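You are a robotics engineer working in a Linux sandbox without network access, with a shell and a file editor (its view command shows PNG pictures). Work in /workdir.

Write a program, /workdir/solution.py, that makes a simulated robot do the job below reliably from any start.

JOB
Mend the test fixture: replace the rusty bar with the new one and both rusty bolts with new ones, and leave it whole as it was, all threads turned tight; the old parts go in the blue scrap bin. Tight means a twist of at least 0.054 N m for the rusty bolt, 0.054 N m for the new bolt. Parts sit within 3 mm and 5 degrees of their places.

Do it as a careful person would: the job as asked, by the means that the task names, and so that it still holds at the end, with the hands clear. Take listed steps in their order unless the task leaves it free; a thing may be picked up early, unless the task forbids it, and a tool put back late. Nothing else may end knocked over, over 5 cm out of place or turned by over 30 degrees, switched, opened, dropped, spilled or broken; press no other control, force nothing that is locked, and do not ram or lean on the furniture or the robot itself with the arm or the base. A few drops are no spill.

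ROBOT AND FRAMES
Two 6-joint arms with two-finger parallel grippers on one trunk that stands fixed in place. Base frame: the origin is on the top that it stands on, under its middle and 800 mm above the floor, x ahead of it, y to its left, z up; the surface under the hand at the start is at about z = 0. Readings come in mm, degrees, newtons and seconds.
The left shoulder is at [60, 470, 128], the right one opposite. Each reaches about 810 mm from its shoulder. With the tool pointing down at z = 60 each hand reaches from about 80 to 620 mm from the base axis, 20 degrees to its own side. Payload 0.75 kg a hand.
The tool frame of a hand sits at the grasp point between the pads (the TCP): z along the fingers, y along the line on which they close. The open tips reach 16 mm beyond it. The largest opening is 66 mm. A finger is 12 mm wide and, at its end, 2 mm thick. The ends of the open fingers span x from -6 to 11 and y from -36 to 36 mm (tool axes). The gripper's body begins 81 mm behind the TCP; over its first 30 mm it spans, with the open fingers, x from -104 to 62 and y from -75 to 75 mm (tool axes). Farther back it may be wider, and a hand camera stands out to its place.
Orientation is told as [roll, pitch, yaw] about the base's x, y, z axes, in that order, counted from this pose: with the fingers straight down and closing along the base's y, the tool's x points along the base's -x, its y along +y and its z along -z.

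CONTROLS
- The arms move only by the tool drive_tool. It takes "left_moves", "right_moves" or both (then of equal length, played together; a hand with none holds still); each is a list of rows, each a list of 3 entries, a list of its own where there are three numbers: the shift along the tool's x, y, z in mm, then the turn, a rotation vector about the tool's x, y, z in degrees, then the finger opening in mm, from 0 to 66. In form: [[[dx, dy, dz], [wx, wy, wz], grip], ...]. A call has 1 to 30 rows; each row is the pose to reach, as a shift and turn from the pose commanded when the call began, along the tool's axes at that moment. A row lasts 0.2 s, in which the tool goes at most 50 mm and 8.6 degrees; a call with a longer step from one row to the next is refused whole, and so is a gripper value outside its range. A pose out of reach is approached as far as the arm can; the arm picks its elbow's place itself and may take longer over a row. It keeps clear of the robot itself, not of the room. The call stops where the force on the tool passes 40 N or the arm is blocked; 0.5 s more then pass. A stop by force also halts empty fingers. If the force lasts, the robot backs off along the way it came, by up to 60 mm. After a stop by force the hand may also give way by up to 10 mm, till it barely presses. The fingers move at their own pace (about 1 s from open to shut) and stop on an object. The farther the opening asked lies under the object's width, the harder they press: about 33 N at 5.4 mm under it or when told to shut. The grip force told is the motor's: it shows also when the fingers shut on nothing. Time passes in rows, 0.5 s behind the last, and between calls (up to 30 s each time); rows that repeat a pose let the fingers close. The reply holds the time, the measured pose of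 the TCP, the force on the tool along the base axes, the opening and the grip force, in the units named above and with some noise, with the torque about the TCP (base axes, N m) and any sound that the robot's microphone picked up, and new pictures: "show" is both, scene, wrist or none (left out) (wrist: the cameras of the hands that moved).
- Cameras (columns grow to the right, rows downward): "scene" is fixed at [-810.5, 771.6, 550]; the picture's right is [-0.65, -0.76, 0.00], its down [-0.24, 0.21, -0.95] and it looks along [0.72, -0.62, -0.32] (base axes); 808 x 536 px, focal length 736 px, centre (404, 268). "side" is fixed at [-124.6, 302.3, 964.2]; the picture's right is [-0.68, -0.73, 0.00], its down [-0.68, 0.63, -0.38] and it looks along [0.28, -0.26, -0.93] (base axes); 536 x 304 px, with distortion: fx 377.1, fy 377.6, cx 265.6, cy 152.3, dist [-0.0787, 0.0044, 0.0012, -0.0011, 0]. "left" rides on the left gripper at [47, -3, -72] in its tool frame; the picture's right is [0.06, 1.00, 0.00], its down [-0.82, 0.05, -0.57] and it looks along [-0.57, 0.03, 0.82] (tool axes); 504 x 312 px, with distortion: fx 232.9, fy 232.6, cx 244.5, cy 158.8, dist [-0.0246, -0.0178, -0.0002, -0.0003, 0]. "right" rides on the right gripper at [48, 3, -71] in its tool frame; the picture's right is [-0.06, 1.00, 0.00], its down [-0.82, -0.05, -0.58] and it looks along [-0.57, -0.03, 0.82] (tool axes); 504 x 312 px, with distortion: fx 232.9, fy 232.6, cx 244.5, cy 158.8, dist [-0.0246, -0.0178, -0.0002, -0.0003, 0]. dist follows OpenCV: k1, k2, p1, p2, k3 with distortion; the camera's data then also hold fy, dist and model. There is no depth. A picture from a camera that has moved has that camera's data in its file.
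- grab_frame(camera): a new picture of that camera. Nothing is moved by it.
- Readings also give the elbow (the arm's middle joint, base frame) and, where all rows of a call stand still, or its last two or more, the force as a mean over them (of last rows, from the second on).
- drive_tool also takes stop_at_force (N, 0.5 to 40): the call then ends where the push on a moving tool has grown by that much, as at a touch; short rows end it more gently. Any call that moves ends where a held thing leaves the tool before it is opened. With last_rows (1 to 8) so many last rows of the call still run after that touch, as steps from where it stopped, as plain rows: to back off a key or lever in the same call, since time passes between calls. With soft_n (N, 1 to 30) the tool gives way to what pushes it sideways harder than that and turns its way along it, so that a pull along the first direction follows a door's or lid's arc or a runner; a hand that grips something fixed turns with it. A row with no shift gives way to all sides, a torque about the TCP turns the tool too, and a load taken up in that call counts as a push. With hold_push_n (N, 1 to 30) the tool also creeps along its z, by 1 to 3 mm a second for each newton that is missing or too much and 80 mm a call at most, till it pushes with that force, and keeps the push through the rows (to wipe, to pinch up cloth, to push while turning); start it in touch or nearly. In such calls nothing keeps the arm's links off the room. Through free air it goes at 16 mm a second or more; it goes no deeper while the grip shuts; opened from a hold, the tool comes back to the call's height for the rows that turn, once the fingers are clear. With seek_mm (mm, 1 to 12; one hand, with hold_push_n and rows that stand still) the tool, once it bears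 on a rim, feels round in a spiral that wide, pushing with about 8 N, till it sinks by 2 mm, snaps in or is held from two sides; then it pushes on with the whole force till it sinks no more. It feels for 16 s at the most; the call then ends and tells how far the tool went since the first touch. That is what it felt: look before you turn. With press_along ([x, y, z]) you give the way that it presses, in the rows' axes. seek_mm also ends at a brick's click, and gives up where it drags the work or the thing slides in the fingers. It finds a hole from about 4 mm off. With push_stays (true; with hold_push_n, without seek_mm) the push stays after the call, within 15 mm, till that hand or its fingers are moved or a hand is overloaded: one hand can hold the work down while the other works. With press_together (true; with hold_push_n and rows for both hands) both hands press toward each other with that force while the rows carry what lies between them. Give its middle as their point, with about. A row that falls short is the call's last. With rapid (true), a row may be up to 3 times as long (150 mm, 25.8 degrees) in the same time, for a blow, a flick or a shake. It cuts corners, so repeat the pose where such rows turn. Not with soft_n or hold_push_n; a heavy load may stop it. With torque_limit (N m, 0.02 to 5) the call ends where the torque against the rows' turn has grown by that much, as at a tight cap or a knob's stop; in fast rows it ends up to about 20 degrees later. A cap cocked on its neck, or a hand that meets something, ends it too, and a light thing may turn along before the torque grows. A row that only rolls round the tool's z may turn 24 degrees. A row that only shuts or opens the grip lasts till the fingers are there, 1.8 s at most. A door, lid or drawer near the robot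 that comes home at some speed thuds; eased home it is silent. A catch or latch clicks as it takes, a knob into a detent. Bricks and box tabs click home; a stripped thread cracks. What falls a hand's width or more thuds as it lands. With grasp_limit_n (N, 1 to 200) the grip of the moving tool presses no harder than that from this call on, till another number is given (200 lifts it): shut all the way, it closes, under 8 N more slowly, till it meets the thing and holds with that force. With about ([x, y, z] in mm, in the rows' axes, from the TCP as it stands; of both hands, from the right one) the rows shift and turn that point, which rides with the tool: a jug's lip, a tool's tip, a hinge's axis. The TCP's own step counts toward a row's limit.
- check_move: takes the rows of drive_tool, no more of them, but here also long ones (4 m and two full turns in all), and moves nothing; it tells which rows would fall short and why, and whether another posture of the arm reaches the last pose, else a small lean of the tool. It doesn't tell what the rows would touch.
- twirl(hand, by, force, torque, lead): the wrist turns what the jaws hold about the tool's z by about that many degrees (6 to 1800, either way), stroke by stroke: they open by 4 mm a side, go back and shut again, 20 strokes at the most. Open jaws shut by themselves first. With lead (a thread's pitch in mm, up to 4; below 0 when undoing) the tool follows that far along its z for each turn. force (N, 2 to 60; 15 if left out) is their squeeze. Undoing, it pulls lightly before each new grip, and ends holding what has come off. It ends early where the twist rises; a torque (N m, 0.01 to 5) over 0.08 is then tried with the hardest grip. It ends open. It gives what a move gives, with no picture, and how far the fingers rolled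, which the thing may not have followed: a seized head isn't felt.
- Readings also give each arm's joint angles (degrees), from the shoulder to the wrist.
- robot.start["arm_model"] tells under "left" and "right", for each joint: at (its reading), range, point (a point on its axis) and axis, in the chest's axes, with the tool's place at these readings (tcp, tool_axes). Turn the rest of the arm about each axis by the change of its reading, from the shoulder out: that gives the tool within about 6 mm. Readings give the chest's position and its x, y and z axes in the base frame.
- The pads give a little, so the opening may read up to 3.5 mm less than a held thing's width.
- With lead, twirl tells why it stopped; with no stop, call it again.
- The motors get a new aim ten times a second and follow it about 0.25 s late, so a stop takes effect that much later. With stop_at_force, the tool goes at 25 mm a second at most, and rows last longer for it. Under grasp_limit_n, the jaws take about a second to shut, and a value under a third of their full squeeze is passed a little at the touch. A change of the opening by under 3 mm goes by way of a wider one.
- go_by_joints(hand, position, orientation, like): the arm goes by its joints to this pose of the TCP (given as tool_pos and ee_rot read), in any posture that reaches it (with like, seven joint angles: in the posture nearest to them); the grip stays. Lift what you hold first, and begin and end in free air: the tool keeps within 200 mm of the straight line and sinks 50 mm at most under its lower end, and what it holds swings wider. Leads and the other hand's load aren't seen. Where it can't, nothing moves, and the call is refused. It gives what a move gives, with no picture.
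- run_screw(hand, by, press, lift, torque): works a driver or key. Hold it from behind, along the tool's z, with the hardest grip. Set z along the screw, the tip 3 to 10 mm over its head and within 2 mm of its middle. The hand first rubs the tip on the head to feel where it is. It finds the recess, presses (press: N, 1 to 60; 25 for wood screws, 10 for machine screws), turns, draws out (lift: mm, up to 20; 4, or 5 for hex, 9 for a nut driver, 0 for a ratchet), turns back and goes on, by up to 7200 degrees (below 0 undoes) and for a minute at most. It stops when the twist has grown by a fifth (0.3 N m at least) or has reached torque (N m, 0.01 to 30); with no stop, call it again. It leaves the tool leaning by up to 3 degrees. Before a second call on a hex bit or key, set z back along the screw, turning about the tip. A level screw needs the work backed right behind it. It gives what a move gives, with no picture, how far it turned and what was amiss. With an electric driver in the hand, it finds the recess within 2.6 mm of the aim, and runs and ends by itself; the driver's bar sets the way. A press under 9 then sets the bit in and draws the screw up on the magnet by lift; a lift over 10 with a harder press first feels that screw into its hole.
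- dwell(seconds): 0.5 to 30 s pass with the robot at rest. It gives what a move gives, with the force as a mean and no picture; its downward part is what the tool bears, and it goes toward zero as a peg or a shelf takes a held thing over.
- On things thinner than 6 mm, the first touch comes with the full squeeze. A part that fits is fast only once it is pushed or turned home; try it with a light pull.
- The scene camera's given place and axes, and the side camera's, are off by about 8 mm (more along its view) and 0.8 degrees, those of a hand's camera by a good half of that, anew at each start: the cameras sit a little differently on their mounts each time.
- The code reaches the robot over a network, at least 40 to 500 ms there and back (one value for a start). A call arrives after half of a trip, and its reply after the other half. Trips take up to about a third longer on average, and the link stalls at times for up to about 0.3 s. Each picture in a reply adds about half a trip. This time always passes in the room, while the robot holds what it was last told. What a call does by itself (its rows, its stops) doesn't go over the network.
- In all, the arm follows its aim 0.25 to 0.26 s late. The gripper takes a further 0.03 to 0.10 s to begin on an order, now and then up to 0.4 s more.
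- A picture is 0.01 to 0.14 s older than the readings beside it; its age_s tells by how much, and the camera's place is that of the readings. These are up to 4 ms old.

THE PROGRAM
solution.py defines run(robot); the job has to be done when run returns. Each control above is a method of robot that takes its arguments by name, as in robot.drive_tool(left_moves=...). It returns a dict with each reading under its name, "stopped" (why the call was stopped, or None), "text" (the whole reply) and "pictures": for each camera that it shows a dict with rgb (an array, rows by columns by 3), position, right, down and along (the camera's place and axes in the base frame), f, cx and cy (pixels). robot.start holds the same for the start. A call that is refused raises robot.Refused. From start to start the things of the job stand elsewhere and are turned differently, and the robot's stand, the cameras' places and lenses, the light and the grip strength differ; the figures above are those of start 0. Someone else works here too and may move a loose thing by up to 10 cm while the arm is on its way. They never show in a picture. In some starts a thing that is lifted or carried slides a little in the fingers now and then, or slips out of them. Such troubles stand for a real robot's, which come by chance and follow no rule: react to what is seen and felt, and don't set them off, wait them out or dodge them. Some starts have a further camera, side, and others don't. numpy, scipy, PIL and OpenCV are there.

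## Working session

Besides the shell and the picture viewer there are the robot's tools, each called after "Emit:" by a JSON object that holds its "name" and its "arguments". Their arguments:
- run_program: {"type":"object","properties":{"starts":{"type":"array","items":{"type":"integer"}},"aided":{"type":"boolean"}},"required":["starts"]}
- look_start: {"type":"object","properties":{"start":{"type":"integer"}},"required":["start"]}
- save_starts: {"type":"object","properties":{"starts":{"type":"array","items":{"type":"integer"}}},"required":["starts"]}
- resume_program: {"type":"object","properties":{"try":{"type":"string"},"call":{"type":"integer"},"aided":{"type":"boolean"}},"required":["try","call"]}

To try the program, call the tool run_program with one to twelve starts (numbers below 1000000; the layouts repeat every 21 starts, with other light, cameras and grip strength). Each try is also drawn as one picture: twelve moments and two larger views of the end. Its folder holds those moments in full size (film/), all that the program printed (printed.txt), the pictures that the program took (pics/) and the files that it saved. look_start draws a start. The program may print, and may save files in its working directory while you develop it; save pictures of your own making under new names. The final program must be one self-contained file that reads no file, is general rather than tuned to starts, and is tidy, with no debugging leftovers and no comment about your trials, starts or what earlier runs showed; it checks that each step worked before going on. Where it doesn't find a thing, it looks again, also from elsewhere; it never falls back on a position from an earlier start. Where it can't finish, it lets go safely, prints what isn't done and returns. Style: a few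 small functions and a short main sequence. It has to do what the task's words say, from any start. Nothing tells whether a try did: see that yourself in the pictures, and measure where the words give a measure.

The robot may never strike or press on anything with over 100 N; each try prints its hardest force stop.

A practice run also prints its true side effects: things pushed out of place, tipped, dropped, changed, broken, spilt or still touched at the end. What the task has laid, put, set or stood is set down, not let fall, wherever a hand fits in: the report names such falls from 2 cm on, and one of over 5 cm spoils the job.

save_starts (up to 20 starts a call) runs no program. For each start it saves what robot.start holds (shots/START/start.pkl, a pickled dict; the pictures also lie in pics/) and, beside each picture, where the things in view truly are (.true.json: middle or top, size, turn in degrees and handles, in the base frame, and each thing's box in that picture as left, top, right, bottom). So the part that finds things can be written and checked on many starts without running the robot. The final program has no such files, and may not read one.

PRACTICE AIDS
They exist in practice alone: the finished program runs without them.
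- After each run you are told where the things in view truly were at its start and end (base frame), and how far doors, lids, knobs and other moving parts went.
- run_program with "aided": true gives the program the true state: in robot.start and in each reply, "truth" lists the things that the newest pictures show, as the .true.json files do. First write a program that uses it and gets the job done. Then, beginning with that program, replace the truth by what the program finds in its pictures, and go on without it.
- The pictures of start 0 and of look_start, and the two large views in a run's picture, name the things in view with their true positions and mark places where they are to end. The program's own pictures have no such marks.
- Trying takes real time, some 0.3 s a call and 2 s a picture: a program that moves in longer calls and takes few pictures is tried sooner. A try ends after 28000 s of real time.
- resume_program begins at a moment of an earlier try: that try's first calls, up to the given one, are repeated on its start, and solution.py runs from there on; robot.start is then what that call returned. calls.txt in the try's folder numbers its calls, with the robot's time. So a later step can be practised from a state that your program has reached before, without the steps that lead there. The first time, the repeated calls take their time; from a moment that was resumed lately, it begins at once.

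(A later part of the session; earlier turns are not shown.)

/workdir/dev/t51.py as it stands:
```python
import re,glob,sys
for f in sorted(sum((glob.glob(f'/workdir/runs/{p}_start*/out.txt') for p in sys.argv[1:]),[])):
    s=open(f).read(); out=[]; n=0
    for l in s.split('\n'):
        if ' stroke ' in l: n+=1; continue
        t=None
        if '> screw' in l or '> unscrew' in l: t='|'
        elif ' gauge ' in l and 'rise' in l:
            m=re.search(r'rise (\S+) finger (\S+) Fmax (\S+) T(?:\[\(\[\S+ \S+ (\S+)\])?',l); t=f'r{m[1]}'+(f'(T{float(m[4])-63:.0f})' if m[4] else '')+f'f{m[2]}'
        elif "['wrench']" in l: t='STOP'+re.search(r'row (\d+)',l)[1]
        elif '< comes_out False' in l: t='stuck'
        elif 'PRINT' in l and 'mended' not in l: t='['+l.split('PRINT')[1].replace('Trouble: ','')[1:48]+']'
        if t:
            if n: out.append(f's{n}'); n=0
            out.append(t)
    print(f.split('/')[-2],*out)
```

```bash
cd /workdir && cat src/h_job* src/i_bolts* src/j_main*
```

```text
# ---------------------------------------------------------------- picking and placing

def width(thing):
    return 17 if "bolt" in thing.name else 16 if thing.hemmed else 26


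def grasps(thing):
    """The tool's poses, in the thing's frame, by which it can be held; each with a cost. A hemmed-in bar is held by a boss."""
    if thing.hemmed:
        return [(pose((0, y, 9.5), facing(yaw, pitch)) @ pose(-PAD), pitch) for y in HOLES for yaw in (0, 180) for pitch in (0, 25)]
    if "bar" in thing.name:
        options = [(yaw, pitch, cost) for yaw in (-90, 90) for pitch, cost in ((25, 0), (12, 10), (0, 10), (45, 40), (-20, 40))]
    elif upright(thing.place):
        options = [(yaw, pitch, cost) for yaw in range(0, 360, 60) for pitch, cost in ((25, 0), (0, 80), (45, 60))]
    else:
        options = [(heading(-way * thing.place[2, :2]), way * pitch, 0) for way in (1, -1) for pitch in (50, 84)]
    lift = 1.5 * thing.place[2, :3] * ("bar" in thing.name or not upright(thing.place))
    return [(pose(lift, facing(yaw, pitch)) @ pose(-PAD), cost) for yaw, pitch, cost in options]


def best_place(bench, arm, thing, held, places):
    """The cost of the place for a held thing that suits the arm best, and which of these places that is."""
    costs = [bench.strain(arm, place @ inv(held), width(thing) + 8, thing) for place in places]
    return min(costs), np.argmin(costs)


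def free_places(bench, thing):
    """Lists of poses for a thing on its side of the bench, where the last survey showed no edges; the best list first."""
    side = np.sign(thing.place[1, 3])
    clutter = cv2.blur(from_above(bench.views, 0, oriented_edges).max(0), (50, 50))
    clutter += sum(norm(CELLS - other.place[:2, 3], axis=-1) < 55 for other in bench.things if other is not thing)
    near = (abs(CELLS - (130, 230 * side)) < (65, 120)).all(-1) - norm(CELLS - (170, 180 * side), axis=-1) / 4000
    rests = [[flat(0, 0, BAR_HALF, yaw) for yaw in (-90, 90)]]
    if "bolt" in thing.name:
        rests = [[flat(0, 0, TIP, yaw) for yaw in range(0, 360, 45)], [flat(0, -15 * side, 0, 90 * side) @ LYING]]
    return [[T @ rest for T in peaks([near - clutter], (0,), 2, 60) for rest in kind] for kind in rests]


def aims(bench, thing, places):
    if upright(thing.place) and not thing.hemmed:
        yield places
    yield from free_places(bench, thing)


def plan_grasp(bench, thing, places, arms):
    """The arm and the grasp that suit best both for picking a thing up and for where it is to go, and those places.

    They are free places on the bench if no grasp suits the ones asked for, as with a lying bolt or a hemmed-in bar."""
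    options = [(cost + bench.strain(arm, thing.place @ grasp, width(thing) + 16, thing), arm, grasp)
               for arm in arms for grasp, cost in grasps(thing)]
    for aim in aims(bench, thing, places):
        least, best = MOST_STRAIN, None
        for cost, arm, grasp in sorted(options, key=first):
            cost += best_place(bench, arm, thing, inv(grasp), aim)[0] if cost < least else 0
            if cost < least:
                least, best = cost, (arm, grasp, aim)
        if best:
            return best
    bench.lose(thing, f"there is no room to take hold of the {thing.name}")


def observe(bench, thing, view):
    if thing.carrier is bench.fixture:
        measure_fixture(bench, view, bench.bars)
    elif not bench.measure(thing, view, freedom(thing), around(9)):
        bench.lose(thing, f"the {thing.name} is not where it was seen")


def holds(arm, thing):
    return -4 < arm.opening - width(thing) < 3.5


def take(bench, arm, thing, held, height):
    """Shuts the fingers on a thing that lies between them as held says, and lifts it."""
    arm.set_grip(0)
    if not holds(arm, thing):
        bench.lose(thing, f"the fingers have not closed on the {thing.name}")
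    thing.landing = thing.pose, thing.carrier
    bench.belief.reset(thing, held, arm, [1.5, 0.3, 1.5, 1, 3, 1.5])
    check(arm.go(raised(arm.place, height), speed=50, learn=False))


def measure_held(bench, thing, view):
    """Finds how a thing lies in the fingers; it may have slid."""
    slides = (0.4, grid(x=steps(2, 1), z=steps(2, 1))), (5, grid(x=steps(9, 1.5), z=steps(9, 1.5), pitch=steps(18, 6)))
    for spread, shifts in slides:
        fit = bench.fit(bench.belief.loosen(thing, np.multiply([1, 0.05, 1, 0.2, 2, 0.2], spread)), view, shifts)
        if holds(thing.carrier, thing) and fit.share > 0.5 and fit.surprise < 5:
            return fit.adopt()
    raise Miss(f"the {thing.name} is not seen in the fingers")


def pick(bench, thing, places, arms):
    """Picks a thing up, if it can with a grasp that suits one of these places."""
    arm, grasp, aim = plan_grasp(bench, thing, places, arms)
    if thing.carrier is bench.fixture:
        inspect(bench, arm, bench.bars)
    else:
        R = (thing.place @ grasp)[:3, :3]
        turns = [R] + [facing(heading(-R[:, 0]) + turn) for turn in (0, -45, 45, -90, 90)]
        observe(bench, thing, bench.view(arm, thing.place[:3, 3], turns, 170, raised(thing.place @ grasp, 70)))
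        arm, grasp, aim = plan_grasp(bench, thing, places, [arm])
    arm.grip = 50
    bench.travel(arm, raised(thing.place @ grasp, 28))
    observe(bench, thing, arm.look())
    arm.set_grip(width(thing) + 16)
    stop = arm.settle(thing.place @ grasp, 1.3, most=5)
    if stop:
        thing.hemmed = "bar" in thing.name and not thing.hemmed
        raise Miss(stop)
    thing.stopover = None if aim is places else aim
    slid = gap(inv(arm.place) @ thing.place, inv(grasp)) * (1, 0, 1, 0, 0, 0)
    take(bench, arm, thing, nudge(inv(grasp), slid), 35)


def fetch(bench, thing, places, arms):
    """Gets a thing in hand for one of these places, if need be after moving it to where it is easier to take."""
    for _ in range(3):
        if thing.carrier not in bench.arms:
            pick(bench, thing, places, arms)
        if not thing.stopover:
            return thing.carrier
        measure_held(bench, thing, thing.carrier.look())
        set_down(bench, thing, thing.stopover, None)
    raise Miss(f"no grasp of the {thing.name} suits its place")


def leave(bench, thing, T, carrier):
    thing.hemmed, thing.stopover = False, None
    bench.belief.reset(thing, T, carrier)


def let_go(bench, thing, by):
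    """Opens the fingers by so much and draws the hand up, leaving the thing where it lands."""
    arm = thing.carrier
    if not holds(arm, thing):
        raise Miss(f"the {thing.name} has left the fingers")
    arm.set_grip(width(thing) + by)
    leave(bench, thing, *thing.landing)
    arm.go(raised(arm.place, 30), speed=80, learn=False)


def set_down(bench, thing, places, carrier):
    """Lowers a held thing onto the best of these places and lets it go."""
    arm = thing.carrier
    place = places[best_place(bench, arm, thing, thing.pose, places)[1]]
    tool = place @ inv(thing.pose)
    bench.travel(arm, raised(tool, 125))
    thing.landing = inv(carrier.place) @ place if carrier else place, carrier
    check(arm.go(raised(tool, 12), speed=80, learn=False))
    arm.go(tool, speed=30, learn=False)
    let_go(bench, thing, 6)
    arm.go(raised(arm.place, 90))


def bin_places(bench, thing):
    """Places on the floor of the bin: the bolts stand at its low front, the bar lies along its middle."""
    if "bar" in thing.name:
        return [bench.bin.place @ flat(0, 8, 3 + BAR_HALF, yaw) for yaw in (0, 180)]
    x = -25 if thing is bench.old_bolts[0] else 25
    return [bench.bin.place @ flat(x, -38, 3 + TIP, yaw) for yaw in range(0, 360, 30)]


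def view_bin(bench, arm):
    """Measures the bin. Gives the picture."""
    turns = [facing(yaw) for yaw in (90, 45, 0, -45, -90)]
    view = bench.view(arm, apply(bench.bin.place, (0, 0, 40)), turns, 260)
    if not bench.measure(bench.bin, view, 3 * LEVEL, around(9, steps(4, 4))):
        bench.lose(bench.bin, "the bin is not where it was")
    return view


def rust_in_bin(bench, view):
    return (view.tint("rust") * view.mask(bench.bin.pieces()) * view.clear).sum() > 40


def scrap(bench, thing):
    """Takes a rusty part off the fixture, or from where it has fallen, and sets it down in the bin."""
    if thing.carrier is bench.fixture and "bolt" in thing.name:
        unscrew(bench, thing)
    if thing.carrier is not bench.bin:
        arm = fetch(bench, thing, bin_places(bench, thing), bench.arms)
        measure_held(bench, thing, view_bin(bench, arm))
        set_down(bench, thing, bin_places(bench, thing), bench.bin)
    if not (rust_in_bin(bench, bench.busy.look()) or rust_in_bin(bench, view_bin(bench, bench.busy))):
        bench.lose(thing, f"the {thing.name} is not seen in the bin")


def seats(bench):
    return [bench.fixture.place @ SEAT @ flat(0, 0, 0, yaw) for yaw in (0, 180)]


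def lay_bar(bench, bar):
    """Sets one corner of the held bar down between the seat's lips, slides it up to them and lays the bar flat.

    The slide is told to go on beyond the lips, farthest in the way in which the arm gives most."""
    arm = bar.carrier
    way, ahead = best_place(bench, arm, bar, bar.pose, seats(bench))[1], np.array([1, arm.sign, 1])

    def tool(*shift, lean=1):
        corner = apply(bench.fixture.place @ SEAT, ahead * (13, 42, -BAR_HALF))
        tilt = pose(corner + ahead * shift, rot(np.array([-2.7 * arm.sign, 8, 0]) * lean)) @ pose(-corner)
        return tilt @ seats(bench)[way] @ inv(bar.pose)

    bench.travel(arm, tool(38, 20, 30))
    bar.landing = SEAT, bench.fixture
    view = arm.look()
    measure_held(bench, bar, view)
    measure_fixture(bench, view, [])
    check(arm.go(tool(-3, -3, 14), speed=60))
    check(arm.settle(tool(-3, -3, 6), (1, 1, 2), 40))
    check(arm.go(tool(-3, -3, -4), speed=20, learn=False))
    floor = gap(arm.place, tool(0, 0, 0))[2]
    check(arm.go(tool(-3, -3, floor + 0.5), learn=False))
    check(arm.go(tool(8, 3.5, floor + 0.3), speed=12, learn=False))
    check(arm.go(tool(4, 2.5, floor - 1.5, lean=0), speed=4, learn=False))
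    let_go(bench, bar, 14)


def foot_of(bench, bar):
    """Looks at the bar on the fixture from both ends. Gives the corners of its foot, counted from the seat's middle."""
    bench.belief.loosen(bar, [2, 2, 1.5, 2, 6, 2])
    for arm in sorted(bench.arms, key=lambda arm: arm is not bench.busy):
        if not bench.measure(bar, inspect(bench, arm, []), 0, grid(steps(4.5, 1.5), steps(4.5, 1.5), (0, 2), steps(10, 10))):
            bench.lose(bar, "the new bar is not seen on the fixture")
    return apply(inv(SEAT) @ bar.pose, grid((-13, 13), (-42, 42), (-BAR_HALF,))[:, :3]) + (0, 0, BAR_HALF)


def fit_bar(bench, bar):
    """Lays the new bar on its seat, and again until it is seen to lie flat between the lips."""
    arms = bench.arms
    for _ in range(5):
        arms = [fetch(bench, bar, seats(bench), arms)]
        lay_bar(bench, bar)
        foot = foot_of(bench, bar)
        if foot[:, 2].max() < 2.2 and abs(foot.mean(0)).max() < 2.5:
            return bench.belief.reset(bar, SEAT, bench.fixture, LEVEL)
    raise Miss("the new bar does not lie on its seat")
# ---------------------------------------------------------------- bolts

TAPS = [(0, 0), (0, 0), (1.2, 0), (-1.2, 0), (0, 1.2), (0, -1.2), (2.2, 0), (-2.2, 0), (1.2, 1.2), (-1.2, -1.2)]


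def tips_at(bench, y, z, yaw, centred=True):
    """The right tool's pose with its fingertips over the fixture's middle line: the pads' middle, or else its axis."""
    return pose(apply(bench.fixture.place, (0, y, z)), facing(yaw)) @ pose((-PAD[0] * centred, 0, -bench.finger))


def over_head(bench, bolt, yaw, height=0, centred=True):
    """The tool's pose for turning a bolt, with the fingertips just clear of the bar's boss."""
    return tips_at(bench, bolt.pose[1, 3], HOME - 2 + height, yaw, centred)


def gauge(bench, arm, bolt):
    """Looks at a bolt, then touches the bar and the bolt's head. Gives how far it stands above home, and the picture."""
    arm.grip = 40
    bench.travel(arm, over_head(bench, bolt, 90, 28, False))
    view = arm.look()
    measure_fixture(bench, view, bench.bars)
    arm.grip = 0
    check(arm.go(tips_at(bench, 0, LOOSE + 14, 90)))
    early = 7 - arm.touch(tips_at(bench, 0, BAR_TOP + 7, 90))
    if abs(early) > 6:
        raise Miss("the bar is not felt where it should be")
    bench.finger += early
    check(arm.go(tips_at(bench, 0, LOOSE + 14, 90), learn=False))
    check(arm.go(tips_at(bench, bolt.pose[1, 3], LOOSE + 14, 90)))
    rise = LOOSE + 5 - HOME - arm.touch(tips_at(bench, bolt.pose[1, 3], LOOSE + HEAD + 5, 90))
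    check(arm.go(tips_at(bench, bolt.pose[1, 3], LOOSE + 14, 90), learn=False))
    arm.set_grip(30)
    if rise < -4:
        bench.lose(bolt, f"the {bolt.name} is not in its hole")
    return rise, view


def grip_head(arm, force):
    if not 15.2 < arm.set_grip(0, force) < 20:
        raise Miss("the fingers have not closed on the bolt's head")


def feel_head(bench, arm, bolt):
    """Fingers shut on a head have it midway between them; this corrects the fixture's place."""
    across = arm.place[:3, 1] * (1, 1, 0)
    off = gap(arm.place @ pose((0, 0, bench.finger - 2)), over_head(bench, bolt, 0, centred=False))[:3] @ across
    bench.fixture.correct(np.r_[across * off, 0, 0, 0])


def stroke(bench, arm, bolt, sense):
    """Turns a bolt half a turn, in (sense 1) or out (-1). True if it stopped the hand."""
    start, arm.grip = 30 + 90 * sense, 30
    check(arm.roll(wrap(heading(-arm.place[:3, 0]) - 30) + 30 - start))
    target = pose(over_head(bench, bolt, start, centred=False)[:3, 3], arm.place[:3, :3])
    if norm(gap(target, arm.place)[:3] / (1.5, 1.5, 1.2)) > 1:
        check(arm.settle(target, (1.5, 1.5, 1.2)))
    grip_head(arm, 15)
    stop = arm.roll(180 * sense, torque_limit=0.1 if sense > 0 else 0.4)
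    if "torque" not in stop and "held thing" not in stop:
        check(stop)
    return "torque" in stop


def wrench(bench, arm, bolt, near, turn, torque):
    """Turns a bolt slowly by its flats, from about this yaw of the hand on. True if that torque soon stopped it."""
    start = near + wrap(heading(bolt.place[:3, 0]) - near, 60)
    check(arm.settle(over_head(bench, bolt, start)))
    grip_head(arm, 20)
    feel_head(bench, arm, bolt)
    stop = arm.go(over_head(bench, bolt, start + turn), speed=2, learn=False, torque_limit=torque)
    if not stop:
        feel_head(bench, arm, bolt)
    elif "torque" not in stop:
        check(stop)
    arm.set_grip(30)
    return abs(wrap(heading(-arm.place[:3, 0]) - start)) < 20


def comes_out(bench, arm, bolt):
    """Pulls lightly at a bolt while undoing it a little more. True if it follows."""
    arm.set_grip(30)
    check(arm.settle(over_head(bench, bolt, 60, 2), 1.3))
    grip_head(arm, 12)
    target = over_head(bench, bolt, 90, 10)
    if arm.go(target, speed=10, learn=False) or gap(target, arm.place)[2] > 3.5 or not holds(arm, bolt):
        arm.set_grip(30)
        check(arm.go(over_head(bench, bolt, 90)))
        return False
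    return True


def unscrew(bench, bolt):
    arm = bench.right
    inspect(bench, arm, bench.bars)
    for _ in range(3):
        rise = gauge(bench, arm, bolt)[0]
        wrench(bench, arm, bolt, 30, 90, 0.6)
        for _ in range(max(0, round((LOOSE - HOME - rise) / (PITCH / 2))) + 1):
            stroke(bench, arm, bolt, -1)
        if comes_out(bench, arm, bolt):
            return take(bench, arm, bolt, pose(PAD + 2 * UP, facing(0).T), 50)
    raise Miss("the rusty bolt does not come out")


def over_hole(bench, hole):
    """The poses of a bolt that stands with its tip at the top of one of the new bar's holes."""
    top = apply(bench.new_bar.place, (0, hole, BAR_HALF))
    return [pose(top + UP * TIP, rot((0, 0, yaw))) for yaw in range(0, 360, 30)]


def sight_hole(bench, bolt):
    """Measures a held bolt, the fixture and the bar in one picture."""
    view = bolt.carrier.look()
    measure_held(bench, bolt, view)
    measure_fixture(bench, view, bench.bars)
    bench.measure(bench.new_bar, view, 0.3 * LEVEL, around(1.5))


def find_hole(bench, bolt, tool):
    """Taps a held bolt down on a hole, looking anew each time, till its tip goes in. Gives the tap that did it."""
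    arm = bolt.carrier
    for tap in TAPS:
        check(arm.go(tool(7), speed=60))
        sight_hole(bench, bolt)
        aside = pose(rot((0, 0, heading(-arm.place[:3, 0]))) @ (*tap, 0))
        check(arm.settle(aside @ tool(3), (0.7, 0.7, 2)))
        check(arm.go(aside @ tool(-5), speed=15, learn=False))
        if gap(arm.place, tool(-5))[2] < 2.5:
            return aside
        check(arm.go(raised(arm.place, 6), learn=False))
        bench.belief.loosen(bolt, [0, 0, 0, 0.5, 2.5, 0.5])
    raise Miss("the new bolt does not go into its hole")


def insert(bench, bolt, hole):
    """Picks a new bolt up and sticks it through the bar, down to the mouth of the thread."""
    if bolt.carrier is bench.fixture:
        return
    arm = fetch(bench, bolt, over_hole(bench, hole), bench.arms)
    measure_held(bench, bolt, arm.look())
    way = best_place(bench, arm, bolt, bolt.pose, over_hole(bench, hole))[1]

    def tool(height):
        return raised(over_hole(bench, hole)[way], height) @ inv(bolt.pose)

    bench.travel(arm, tool(16))
    bolt.landing = flat(0, hole, LOOSE, 0), bench.fixture
    sight_hole(bench, bolt)
    aside = find_hole(bench, bolt, tool)
    bench.belief.reset(bench.new_bar, SEAT, bench.fixture, 0.7 * LEVEL)
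    check(arm.go(aside @ tool(-24), speed=25, learn=False))
    let_go(bench, bolt, 12)


def screw(bench, bolt, hole):
    """Turns a new bolt in till it is felt to be down on the bar and twice withstands well over the twist asked for."""
    insert(bench, bolt, hole)
    arm = bench.right
    inspect(bench, arm, bench.bars)
    for _ in range(6):
        rise, view = gauge(bench, arm, bolt)
        bench.belief.reset(bolt, flat(0, hole, HOME + rise, 0), bench.fixture, [0.5, 0.5, 2, 0.3, 0.3, 20])
        seen = bench.fit(bolt, view, grid(z=steps(4.5, 0.75), yaw=steps(30, 7.5)), only=HEAD_TOP).pose
        bench.belief.reset(bolt, flat(0, hole, HOME + rise, heading(seen[:3, 0])), bench.fixture)
        if all(wrench(bench, arm, bolt, 105, -80, 0.13) for _ in range(2)) and rise < 1:
            return
        any(stroke(bench, arm, bolt, 1) for _ in range(13))
        arm.set_grip(30)
        check(arm.go(raised(arm.place, 20), learn=False))
    raise Miss("the new bolt does not get tight")
# ---------------------------------------------------------------- the job

def note_drop(bench, thing):
    """Guesses where a thing that has left the fingers has gone."""
    T, carrier = thing.landing
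    if norm(gap(carrier.place @ T if carrier else T, thing.place)[:2]) > 25:
        in_bin = "rusty" in thing.name and (abs((inv(bench.bin.place) @ thing.place)[:2, 3]) < 45).all()
        T, carrier = UNKNOWN, bench.bin if in_bin else None
    leave(bench, thing, T, carrier)


def withdraw(bench):
    """After a miss: notes what the hands have lost, opens those that are empty and draws them up."""
    for arm in bench.arms:
        for thing in bench.load(arm):
            if not holds(arm, thing):
                note_drop(bench, thing)
        if not bench.load(arm) and arm.opening > 2:
            arm.set_grip(min(arm.opening + 6, 66))
        if arm.place[2, 3] < CARRY_HEIGHT:
            arm.go(raised(arm.place, CARRY_HEIGHT - arm.place[2, 3]), speed=80, learn=False)


def empty_hands(bench):
    """Sets down what a hand still holds, on a free part of the bench."""
    for thing in bench.load(bench.left) + bench.load(bench.right):
        set_down(bench, thing, sum(free_places(bench, thing), []), None)


def persist(bench, step, *args):
    """Does a step, and after each miss takes it up again, if need be with a new look over the bench. True if it worked."""
    for attempt in range(8):
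        try:
            if attempt:
                withdraw(bench)
            if attempt > 2 and not bench.missing:
                empty_hands(bench)
            if step is not survey and (attempt > 1 or bench.missing):
                survey(bench)
            step(bench, *args)
            return True
        except (Miss, bench.left.robot.Refused) as miss:
            print(f"Trouble: {miss}.")
            bench.shunned.append((bench.busy, bench.busy and bench.busy.place))
    return False


def clear_hands(bench):
    withdraw(bench)
    empty_hands(bench)
    for arm in sorted(bench.arms, key=lambda arm: arm is not bench.busy):
        bench.park(arm)


def run(robot):
    bench = Bench(robot)
    new_bolts = list(enumerate(zip(bench.new_bolts, HOLES), 1))
    job = [("finding the parts", survey)]
    job += [(f"scrapping rusty bolt {k}", scrap, bolt) for k, bolt in enumerate(bench.old_bolts, 1)]
    job += [("scrapping the rusty bar", scrap, bench.old_bar), ("fitting the new bar", fit_bar, bench.new_bar)]
    job += [(f"putting in new bolt {k}", insert, *pair) for k, pair in new_bolts]
    job += [(f"tightening new bolt {k}", screw, *pair) for k, pair in new_bolts]
    while job and persist(bench, *job[0][1:]):
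        job.pop(0)
    try:
        clear_hands(bench)
    except (Miss, robot.Refused) as miss:
        print(f"The hands could not be cleared: {miss}.")
    print("Not done: " + ", ".join(name for name, *_ in job) + "." if job else "The fixture is mended.")
```

```bash
cd /workdir && cat dev/harness.py && cat runs/027_start52/out.txt | head -80 && cd dev && python t51.py 027
```

```text
import pickle,traceback,io,builtins,time
np.set_printoptions(suppress=True,linewidth=170,precision=2)
OUT=io.StringIO(); LOG=[]; TAG=[]; FITS=[]; LAST={}; OLD=[]; REPLAY=None
def note(*a): builtins.print(f"{LAST.get('t',0):6.1f} {len(LOG):4d}",*a,file=OUT); open('out.txt','w').write(OUT.getvalue())
def print(*a): note('PRINT',*a); builtins.print(f"{LAST.get('t',0):.0f}s call {len(LOG)} {'/'.join(TAG)}",*a)
class Spy:
    def __init__(s,robot):
        s.r=robot; s.start=robot.start; s.Refused=robot.Refused
        if REPLAY:
            s.start,L=pickle.load(open(f'/workdir/runs/{REPLAY[0]}/log.pkl','rb')); OLD.extend(L[:REPLAY[1]])
        LAST.update(s.start)
    def __getattr__(s,name):
        def f(**k):
            if len(LOG)<len(OLD):
                n,_,k0,o=OLD[len(LOG)]; assert n==name,(n,name,len(LOG))
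            else: o=getattr(s.r,name)(**k)
            LOG.append((name,'/'.join(TAG),k,o)); LAST.update(o)
            odd=[l[:150] for l in o['text'].split('\n') if any(w in l for w in('sound','hear','crack','stopped','short','thud'))]
            if odd: note('  !',TAG[-1:] ,odd)
            return o
        return f
def things(name,o=None): return [(t['centre'],t.get('yaw'),t.get('tilt')) for t in (o or LAST).get('truth',[]) if t['name'].endswith(name) and 'centre' in t]
def traced(f,loud=True):
    @functools.wraps(f)
    def g(*a,**k):
        TAG.append(f.__name__)
        if loud: note('>',f.__name__,*[getattr(x,'name',getattr(x,'side',x)) for x in a[1:] if isinstance(x,(Body,Arm,int,float,str))])
        try: r=f(*a,**k)
        finally: TAG.pop()
        if loud and isinstance(r,(bool,np.bool_,str)): note('<',f.__name__,r)
        return r
    return g
def where(thing,o=None):
    tr=sorted(things(thing.name,o),key=lambda t:norm(np.subtract(t[0],thing.place[:3,3])))
    s=f'at {thing.place[:3,3].round(1)} {heading(thing.place[:3,0]):.0f} {angle_between(thing.place[:3,2],UP):.1f}'
    if thing.carrier: s+=f' rel {thing.pose[:3,3].round(1)} {rotvec(thing.pose).round(1) if isinstance(thing.carrier,Body) else round(heading(-thing.pose[[2,0],2]),1)}'
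    return s+''.join(f' T{t}' for t in tr[:1])
_fit=Belief.fit
def fit(self,thing,view,solids,among,shifts):
    r=_fit(self,thing,view,solids,among,shifts); A=view.owner; adopt=r.adopt
    rec=dict(name=thing.name,pic=getattr(view,'index',None),tag='/'.join(TAG),share=r.share,n=r.length,surprise=r.surprise,solids=[(s.points,s.kind) for s in solids],among=[(s.points,s.kind) for s in among],before=thing.camera(view),after=r.camera,clear=np.packbits(view.clear),white=A.white,side=A.side,adopted=False); FITS.append(rec); k=len(FITS)-1
    def ad():
        b=thing.camera(view); adopt(); rec['adopted']=True
        if 'find_fixture' not in TAG: note(f'    fit{k} {thing.name} {r.share:.2f}/{r.length}/{r.surprise:.1f} d',gap(inv(thing.camera(view)),inv(b))[:3].round(1),where(thing,view.reply))
    if (r.share<=.5 or r.surprise>=5) and 'find_fixture' not in TAG: note(f'    poor{k} {thing.name} {r.share:.2f}/{r.length}/{r.surprise:.1f}')
    r.adopt=ad; return r
Belief.fit=fit
_look=Arm.look
def look(self,*a):
    v=_look(self,*a); v.q=self.q; v.index=len(LOG)-1; v.reply=LOG[-1][3]; return v
Arm.look=look
def say(A,tag='',target=None):
    note('   ',tag,A.place[:3,3].round(1) if target is None else gap(A.place,target).round(1),'F',A.force.round(1),'Tz',A.torque[2],'op',A.opening)
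_go=Arm.go
def go(self,target,*a,**k):
    r=_go(self,target,*a,**k); e=gap(self.place,target)
    if (not k.get('learn',True) or norm(e[:3])>4) and 'gauge' not in TAG: say(self,'go',target)
    return r
Arm.go=go
_settle=Arm.settle
def settle(self,target,*a,**k):
    n=len(LOG); r=_settle(self,target,*a,**k); note('    settle',len(LOG)-n,gap(self.place,target).round(1)); return r
Arm.settle=settle
_loc=locate
def locate(bench,thing):
    _loc(bench,thing); note('    located',thing.name,where(thing,{'truth':[t for v in bench.views for t in v.reply.get('truth',[])]}))
_feel=feel_head
def feel_head(bench,arm,bolt):
    p=bench.fixture.place[:3,3].copy(); _feel(bench,arm,bolt); note('    feel',(bench.fixture.place[:3,3]-p)[:2].round(1),arm.opening)
_foot=foot_of
def foot_of(bench,bar):
    f=_foot(bench,bar); note('    foot',f.mean(0).round(1),f[:,2].round(1),things('new bar'),things('test fixture')); return f
_ff=find_fixture
def find_fixture(bench,views):
    k=len(FITS); _ff(bench,views); note('    fixture',*[f"{f['share']:.2f}{'*'*f['adopted']}" for f in FITS[k:]],where(bench.fixture),views[0].owner.offsets.round(1))
_pg=plan_grasp
def plan_grasp(bench,thing,places,arms):
    arm,g,aim=_pg(bench,thing,places,arms); T=thing.place@g; note('    plan',arm.side,round(heading(-T[:3,0])),round(angle_between(-T[:3,2],UP)),'' if aim is places else f'RELAY {aim[0][:3,3]}'); return arm,g,aim
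_g=gauge
def gauge(bench,arm,bolt):
    TAG.append('gauge'); n=len(LOG)
    try: r=_g(bench,arm,bolt)
    finally: TAG.pop()
    tr=sorted(things(bolt.name),key=lambda t:norm(np.subtract(t[0],bolt.place[:3,3])))
    note(f'    gauge {len(LOG)-n} rise {r[0]:.1f} finger {bench.finger:.1f} Fmax {max(l[3].get("right_contact_force",[0,0,0])[2] for l in LOG[n:])} T{tr[:1]}'); return r
_st=stroke
def stroke(bench,arm,bolt,sense):
    n=len(LOG); r=_st(bench,arm,bolt,sense); ops=[l[3][arm.side+'_opening'] for l in LOG[n:]]
    note('    stroke',len(LOG)-n,gap(arm.place,over_head(bench,bolt,0,0,False))[:3].round(1),ops[-2:],arm.force.round(0),arm.torque[2]); return r
for _n in 'survey pick scrap unscrew screw fit_bar lay_bar insert find_hole wrench inspect comes_out set_down withdraw take'.split(): globals()[_n]=traced(globals()[_n])
for _n in 'stroke find_fixture view_bin'.split(): globals()[_n]=traced(globals()[_n],False)
main=run
def run(robot):
    t0=time.process_time()
    spy=Spy(robot)
    try: main(spy)
    except Exception: traceback.print_exc(file=OUT); builtins.print('CRASH',traceback.format_exc()[-400:])
    finally: note('cpu',round(time.process_time()-t0)); pickle.dump((spy.start,LOG),open('log.pkl','wb')); pickle.dump(FITS,open('fits.pkl','wb'))
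   0.0    0 > survey
   2.7    1     go [ 1.1 -1.   4.2  0.5 -0.4 -0.1] F [1.5 1.6 1.5] Tz 0.01 op 66.1
  16.2   11     fixture 0.78 0.49 0.79* 0.32 0.81 0.77* 0.71* 0.59* 0.61* at [129.7 -67.9  -0. ] 0 0.0 T([120.0, -70.0, 27.0], -90.0, 0) [-0.  -0.9  0.8 -1.6 -1.8 -1.8]
  40.0   22     fixture 0.88 0.37 0.91* 0.30 0.91 0.88* 0.79* 0.74* 0.66* at [116.8 -70.5  -0. ] -1 0.0 T([120.0, -70.0, 27.0], -90.0, 0) [-2.1 -1.6  1.   3.5  2.1 -0.2]
  40.0   22     located scrap bin at [ 173.  -287.5    0. ] -68 0.0 T([180.0, -286.0, 38.0], -66.0, 0)
  40.0   22     located new bar at [ 77. 185.  17.] -35 0.0 T([77.0, 182.0, 21.0], -124.0, 0)
  40.0   22     located new bolt at [126.5 258.5  37.5] -7 0.0 T([124.0, 257.0, 20.0], -83.0, 0)
  40.0   22     located new bolt at [203.    5.   37.5] -15 0.0 T([203.0, 5.0, 20.0], -165.0, 0)
  40.0   22 > scrap rusty bolt
  40.0   22 > unscrew rusty bolt
  40.0   22 > inspect right
  72.3   24     fit20 test fixture 0.84/218/0.7 d [ 0.1 -0.5 -0.8] at [116.7 -70.8  -0. ] -1 0.0 T([120.0, -70.0, 27.0], -90.0, 0)
  74.6   26     fit21 test fixture 0.79/205/1.1 d [-0.7  0.2 -0.4] at [116.6 -71.1   0. ] -1 0.0 T([120.0, -70.0, 27.0], -90.0, 0)
  80.5   29     settle 2 [-1.2 -0.1  0.4 -0.   0.   0.3]
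  93.7   37     settle 3 [-0.1 -0.7 -0.3  0.  -0.1  0.1]
 105.4   44     gauge 20 rise -0.6 finger 17.1 Fmax 6.1 T[([120.0, -98.0, 63.0], -90.0, 0)]
 105.4   44 > wrench right rusty bolt 30 90 0.6
 112.4   48     settle 4 [ 0.9  0.9  1.   0.3 -0.1  0.2]
 114.4   49     feel [-0.3  0.2] 16.2
 119.2   50     go [-0.7  0.5  1.4  0.4 -0.2  0.3] F [-1.1 -0.8  0.1] Tz 0.06 op 16.3
 119.2   50     feel [0.1 0.2] 16.3
 120.4   51 < wrench False
 126.4   54     settle 2 [-0.8  0.1 -0.1  0.1 -0.1  0. ]
 130.4   56     stroke 5 [ 0.1 -0.7  0.4] [18.6, 18.6] [ 0. -2.  1.] -0.04
 137.2   59     stroke 3 [ 0.1 -0.1  1.4] [18.7, 18.7] [-0.  0.  0.] 0.02
 141.5   61     settle 1 [ 0.1 -0.1  0.4  0.2 -0.1 -0.2]
 145.6   63     stroke 4 [ 0.4 -0.8  1. ] [18.6, 18.4] [ 1. -1. -0.] -0.07
 152.5   66     stroke 3 [ 0.4 -1.1  1.6] [18.3, 15.9] [-0. -0.  2.] -0.07
 161.9   71     settle 4 [ 0.2  0.5 -0.8 -0.2  0.   0.1]
 165.9   73     stroke 7 [ 0.4 -0.6 -0.2] [16.1, 16.1] [0. 2. 3.] -0.02
 173.3   76     stroke 3 [ 0.6 -0.3  0.7] [16.4, 16.4] [-1. -2.  4.] -0.02
 180.6   79     stroke 3 [ 0.7 -1.1  1. ] [16.1, 16.3] [0. 0. 5.] -0.04
 187.6   82     stroke 3 [ 0.3 -0.6  1.4] [16.2, 16.2] [-1. -0.  5.] -0.09
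 193.5   85     settle 2 [ 0.4 -0.1  1.   0.1 -0.  -0.7]
 197.6   87     stroke 5 [ 0.4 -0.8  1.3] [16.2, 16.2] [ 1. -1.  2.] -0.04
 203.7   90     settle 2 [ 1.2 -0.3 -0.1  0.1 -0.  -0.1]
 208.0   92     stroke 5 [ 0.3 -0.3  0.4] [16.1, 16.1] [0. 2. 0.] -0.04
 215.1   95     stroke 3 [0.3 0.  1.4] [16.3, 16.2] [-2. -2.  1.] -0.05
 222.9   99     settle 3 [-0.5  0.8  0.9  0.1  0.1  0.1]
 227.2  101     stroke 6 [ 0.2 -0.6  0.6] [16.2, 16.2] [ 0. -1. -1.] -0.02
 227.2  101 > comes_out right rusty bolt
 233.2  104     settle 2 [ 0.3 -0.1  0.8  0.  -0.1  0.1]
 237.5  106     go [-0.2  0.2  0.4  0.2  0.   0.3] F [-0.5  3.5  0.1] Tz -0.02 op 16.3
 237.5  106 < comes_out True
 237.5  106 > take right rusty bolt 50
 241.5  108     go [-0.   0.4 -0.8  0.2  0.1  0.3] F [ 0.1  0.8 -1.4] Tz 0.0 op 15.8
 246.6  111     fit22 scrap bin 0.86/132/1.4 d [-0.   1.6  1.2] at [ 168.7 -284.3    0. ] -67 0.0 T([180.0, -286.0, 38.0], -66.0, 0)
 246.6  111     fit23 rusty bolt 0.88/21/2.3 d [ 0.  -1.4  3.2] at [ 288.2 -291.2  183.1] 91 0.6 rel [ 3.3 -0.  16.4] -0.1 T([300.0, -292.0, 171.0], 1.0, 0)
 246.6  111 > set_down rusty bolt scrap bin
 256.7  113     go [-0.2  1.2  0.7 -0.1  0.3  0.3] F [-0.1 -1.   0.9] Tz 0.06 op 15.8
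 258.6  114     go [-0.2  0.4 -0.9 -0.3  0.1 -0.1] F [-0.8  0.7  0.2] Tz -0.01 op 15.8
 261.5  116     go [0.5 1.  0.3 0.  0.2 0.4] F [0.2 2.6 0.5] Tz 0.0 op 23.0
 263.5  118 > scrap rusty bolt
 263.5  118 > unscrew rusty bolt
 263.5  118 > inspect right
 270.4  120     fit24 test fixture 0.86/243/1.2 d [ 3.7 -2.9  0.7] at [116.3 -71.   -0. ] -1 0.0 T([120.0, -70.0, 27.0], -90.0, 0)
 274.6  123     fit25 test fixture 0.82/130/1.5 d [-0.5 -0.2 -1.5] at [116.6 -71.4  -0. ] -2 0.0 T([120.0, -70.0, 27.0], -90.0, 0)
 280.3  126     settle 2 [ 0.3  0.3 -1.2 -0.1 -0.1 -0.2]
 295.1  135     settle 4 [ 0.1  1.   0.9  0.3 -0.2  0.1]
 305.1  141     gauge 21 rise -0.1 finger 16.3 Fmax 5.2 T[([120.0, -42.0, 63.0], -90.0, 0)]
 305.1  141 > wrench right rusty bolt 30 90 0.6
 312.1  145     settle 4 [ 0.5 -0.8 -0.9 -0.2 -0.1  0.2]
 314.1  146     feel [-0.7  0.4] 16.3
 318.3  147     go [ 3.1 -0.  -0.8  0.2 -0.3 -0.3] F [ 2.3  4.3 -1. ] Tz -0.04 op 16.3
 318.3  147     feel [0.9 1.4] 16.3
 319.4  148 < wrench False
 323.9  150     settle 1 [-0.4  0.2  0.6  0.1 -0.   0.4]
 328.0  152     stroke 4 [-0.1 -0.2  1. ] [18.4, 18.4] [ 1. -1.  0.] -0.02
 332.5  154     settle 1 [ 0.3  0.4 -0.2  0.2 -0.  -0.3]
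 336.6  156     stroke 4 [ 1.1 -2.  -0.2] [18.3, 16.4] [ 1. -2. -1.] -0.02
 343.9  159     stroke 3 [-0.  -0.4  0.7] [16.4, 16.4] [ 0. -6. -1.] 0.0
 351.1  162     stroke 3 [ 0.4 -1.   0.7] [16.1, 16.1] [-0.  1.  2.] -0.05
 358.1  165     stroke 3 [-0.3  0.1  1.7] [16.0, 16.0] [-0. -2.  0.] -0.03
 362.6  167     settle 1 [-0.4 -0.6  0.6 -0.  -0.2 -0.1]
 367.0  169     stroke 4 [-0.3  0.3  1. ] [16.2, 16.2] [-0. -3.  0.] 0.01
 371.9  171     settle 1 [-0.5  1.1 -0.3  0.2 -0.   0. ]
 376.1  173     stroke 4 [ 0.5 -1.3  0.5] [16.2, 16.1] [1. 1. 3.] 0.01
 383.2  176     stroke 3 [ 0.  -0.4  0.9] [16.2, 16.2] [-0. -4.  0.] -0.02
 387.7  178     settle 1 [ 0.1 -0.1  0.4 -0.1  0.  -0.3]
 392.0  180     stroke 4 [ 0.2 -0.5  0.4] [16.2, 16.2] [-0. -1.  2.] -0.02
027_start52 | r-0.6(T0)f17.1 s12 | r-0.1(T0)f16.3 s11 [stopped in row 1 (right hand): the held thing l] [something is in the way.] [the fixture is not to be seen.] [the fixture is not where it was.] [the fixture is not where it was.] [the fixture is not where it was.] [the fixture is not where it was.] [the fixture is not where it was.] [Not done: scrapping the rusty bar, fitting the ]
027_start57 | r-0.7(T0)f17.4 s12 | r-0.0(T0)f17.0 s11 | r7.2(T7)f17.9 s10 r-0.2(T0)f17.5 STOP3 STOP3 | r7.5(T7)f16.9 s10 r-0.2(T0)f17.3 STOP3 STOP3
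027_start60 | r-0.4(T0)f16.2 s12 | r2.9(T0)f16.4 s7 stuck r5.5(T5)f16.1 s4 [something is in the way.] [stopped in row 7 (left hand): the held thing le] [out of reach.] | r4.6(T7)f19.9 s10 r0.2(T0)f16.7 STOP3 STOP3 | r7.5(T7)f16.6 s10 r-0.3(T0)f17.2 STOP3 STOP3
027_start68 | r-0.5(T0)f17.1 s12 | r0.1(T0)f16.7 s11 | r7.2(T7)f17.6 s11 r-0.4(T0)f17.8 STOP6 s1 r-0.2(T0)f17.6 STOP3 STOP3 | r7.6(T7)f16.6 s10 r-0.1(T0)f16.5 STOP3 STOP3
```

```bash
cd /workdir && cat dev/tr.py dev/fv.py dev/e12.py dev/mk.py; ls runs/027_start52 runs/027_start52/pics | head -60
```

```text
"""tr.py RUN name i0 i1 : truth of things and tool along calls"""
from lab import *
st,L=logof(sys.argv[1]); names=sys.argv[2].split(',')
for i in range(int(sys.argv[3]),int(sys.argv[4])):
    n,tag,k,o=L[i]
    if n!='drive_tool': continue
    s='left' if 'left_moves' in k else 'right'
    print(i+1,round(o['t']),tag[-14:],s[0],len(k[s+'_moves']),o[s+'_tool_pos'],o[s+'_opening'],[round(x) for x in o[s+'_contact_force']],*[(t['centre'],t.get('yaw'),t.get('tilt')) for nm in names for t in o.get('truth',[]) if t['name'].endswith(nm) and 'centre' in t],(o['stopped'] or '')[:50])
"""fv.py RUN COLS Z k,k,... [b] : overlays of fits (b: also the guess before)"""
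from lab import *
def fitview(run,L,F,k):
    r=F[k]; o=L[r['pic']][3]; own=SimpleNamespace(white=r['white'])
    v=View(o['pictures'][r['side']],own,lambda c:np.eye(4)); v.clear=np.unpackbits(r['clear']).reshape(v.clear.shape)
    return r,v,[Solid(*s) for s in r['solids']],[Solid(*s) for s in r['among']]
def fitimg(run,L,F,k,Z=3,which='after',R=(84,70)):
    r,v,S,A=fitview(run,L,F,k); o=Outline(S,v,r[which],A).snap(2)
    u=o.u[o.seen] if o.seen.any() else np.array([[252,156.]]); c=((u.min(0)+u.max(0))/2).round().astype(int)
    x0=int(np.clip(c[0]-R[0],0,504-2*R[0])); y0=int(np.clip(c[1]-R[1],0,312-2*R[1]))
    return draw(v,o,Z,(x0,y0,x0+2*R[0],y0+2*R[1]),f"{k} {r['name']} {r['share']:.2f} {r['side'][0]} pic{r['pic']} {which[0]}")
def refit(run,L,F,k,solids,spread,shifts,among=None,cam='before'):
    r,v,S,A=fitview(run,L,F,k); B=Belief(); own=Body('arm',[],np.eye(4),None); own.white=r['white']; B.add(own,np.zeros(6))
    v.owner=own; v.place=lambda c:r[cam]; t=B.add(Body('t',[],np.eye(4),None),spread)
    f=B.fit(t,v,solids or S,A if among is None else among,shifts); return f,v,inv(f.pose)@r[cam],A
if __name__=='__main__':
    run=sys.argv[1]; st,L=logof(run); F=pickle.load(open(f'/workdir/runs/{run}/fits.pkl','rb')); Z=int(sys.argv[3])
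    R=(252,156) if Z==1 else (126,100) if Z==2 else (84,70) if Z==3 else (252//Z,210//Z)
    show([fitimg(run,L,F,int(k),Z,w,R) for k in sys.argv[4].split(',') for w in (('before','after') if 'b' in sys.argv[5:] else ('after',))],int(sys.argv[2]))
REPLAY=('025_start68',291)
_oh=over_head; DZ=[0]
def over_head(bench,bolt,yaw,height=0,centred=False): return _oh(bench,bolt,yaw,height+DZ[0],centred)
def touch(bench,arm,bolt,f,y=None):
    T=_oh(bench,bolt,90,0,True)
    if y is not None: T=nudge(T,np.r_[0,y,0,0,0,0])
    arm.go(raised(arm.place,20)); arm.set_grip(0); arm.settle(raised(T,20 if y is None else 4))
    F=arm.force.copy(); stop=arm.go(raised(T,-3 if y is None else -20),speed=10,learn=False,stop_at_force=f)
    builtins.print('touch',f,y,stop[:30],gap(arm.place,T)[:3].round(1),F,arm.force); arm.go(raised(T,25))
def tighten(bench,arm,bolt):
    for dz in (0,3,0,1.5,6,-1.5,3,0):
        DZ[0]=dz; yaw=[t[1] for t in things('new bolt') if t[0][1]<-30][0]
        start=105+wrap(yaw+153-105,60)
        r=wrench(bench,arm,bolt,start,-30,0.13); o=LOG[-2][3]
        builtins.print(dz,r,(o['stopped'] or '')[:18],o['right_opening'],o['right_contact_force'],o['right_torque'],round(start-heading(-arm.place[:3,0])),yaw,[t for t in things('new bolt') if t[0][1]<-30])
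    DZ[0]=0
    for f in (4,4,8): touch(bench,arm,bolt,f)
    for f in (4,4,8): touch(bench,arm,bolt,f,28)
    raise SystemError
import sys,glob
files=sorted(glob.glob('/workdir/src/*.py'))+([] if sys.argv[1:]==['final'] else ['/workdir/dev/harness.py']+sys.argv[1:])
s='\n\n'.join(open(f).read() for f in files)
if sys.argv[1:]!=['final']: s=s.replace('surprise=norm(z))','surprise=norm(z), camera=camera(z))')
open('/workdir/solution.py','w').write(s)
runs/027_start52:
calls.txt
film
film.png
fits.pkl
log.pkl
out.txt
pics
printed.txt
solution.py

runs/027_start52/pics:
000_left.json
000_left.png
000_right.json
000_right.png
000_scene.json
000_scene.png
000_side.json
000_side.png
004_left.json
004_left.png
006_left.json
006_left.png
008_left.json
008_left.png
011_left.json
011_left.png
013_left.json
013_left.png
017_right.json
017_right.png
020_right.json
020_right.png
022_right.json
022_right.png
024_right.json
024_right.png
027_right.json
027_right.png
030_right.json
030_right.png
032_right.json
032_right.png
136_right.json
136_right.png
144_right.json
144_right.png
147_right.json
147_right.png
150_right.json
150_right.png
232_right.json
232_right.png
240_right.json
240_right.png
242_right.json
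242_right.png
245_right.json
245_right.png
```

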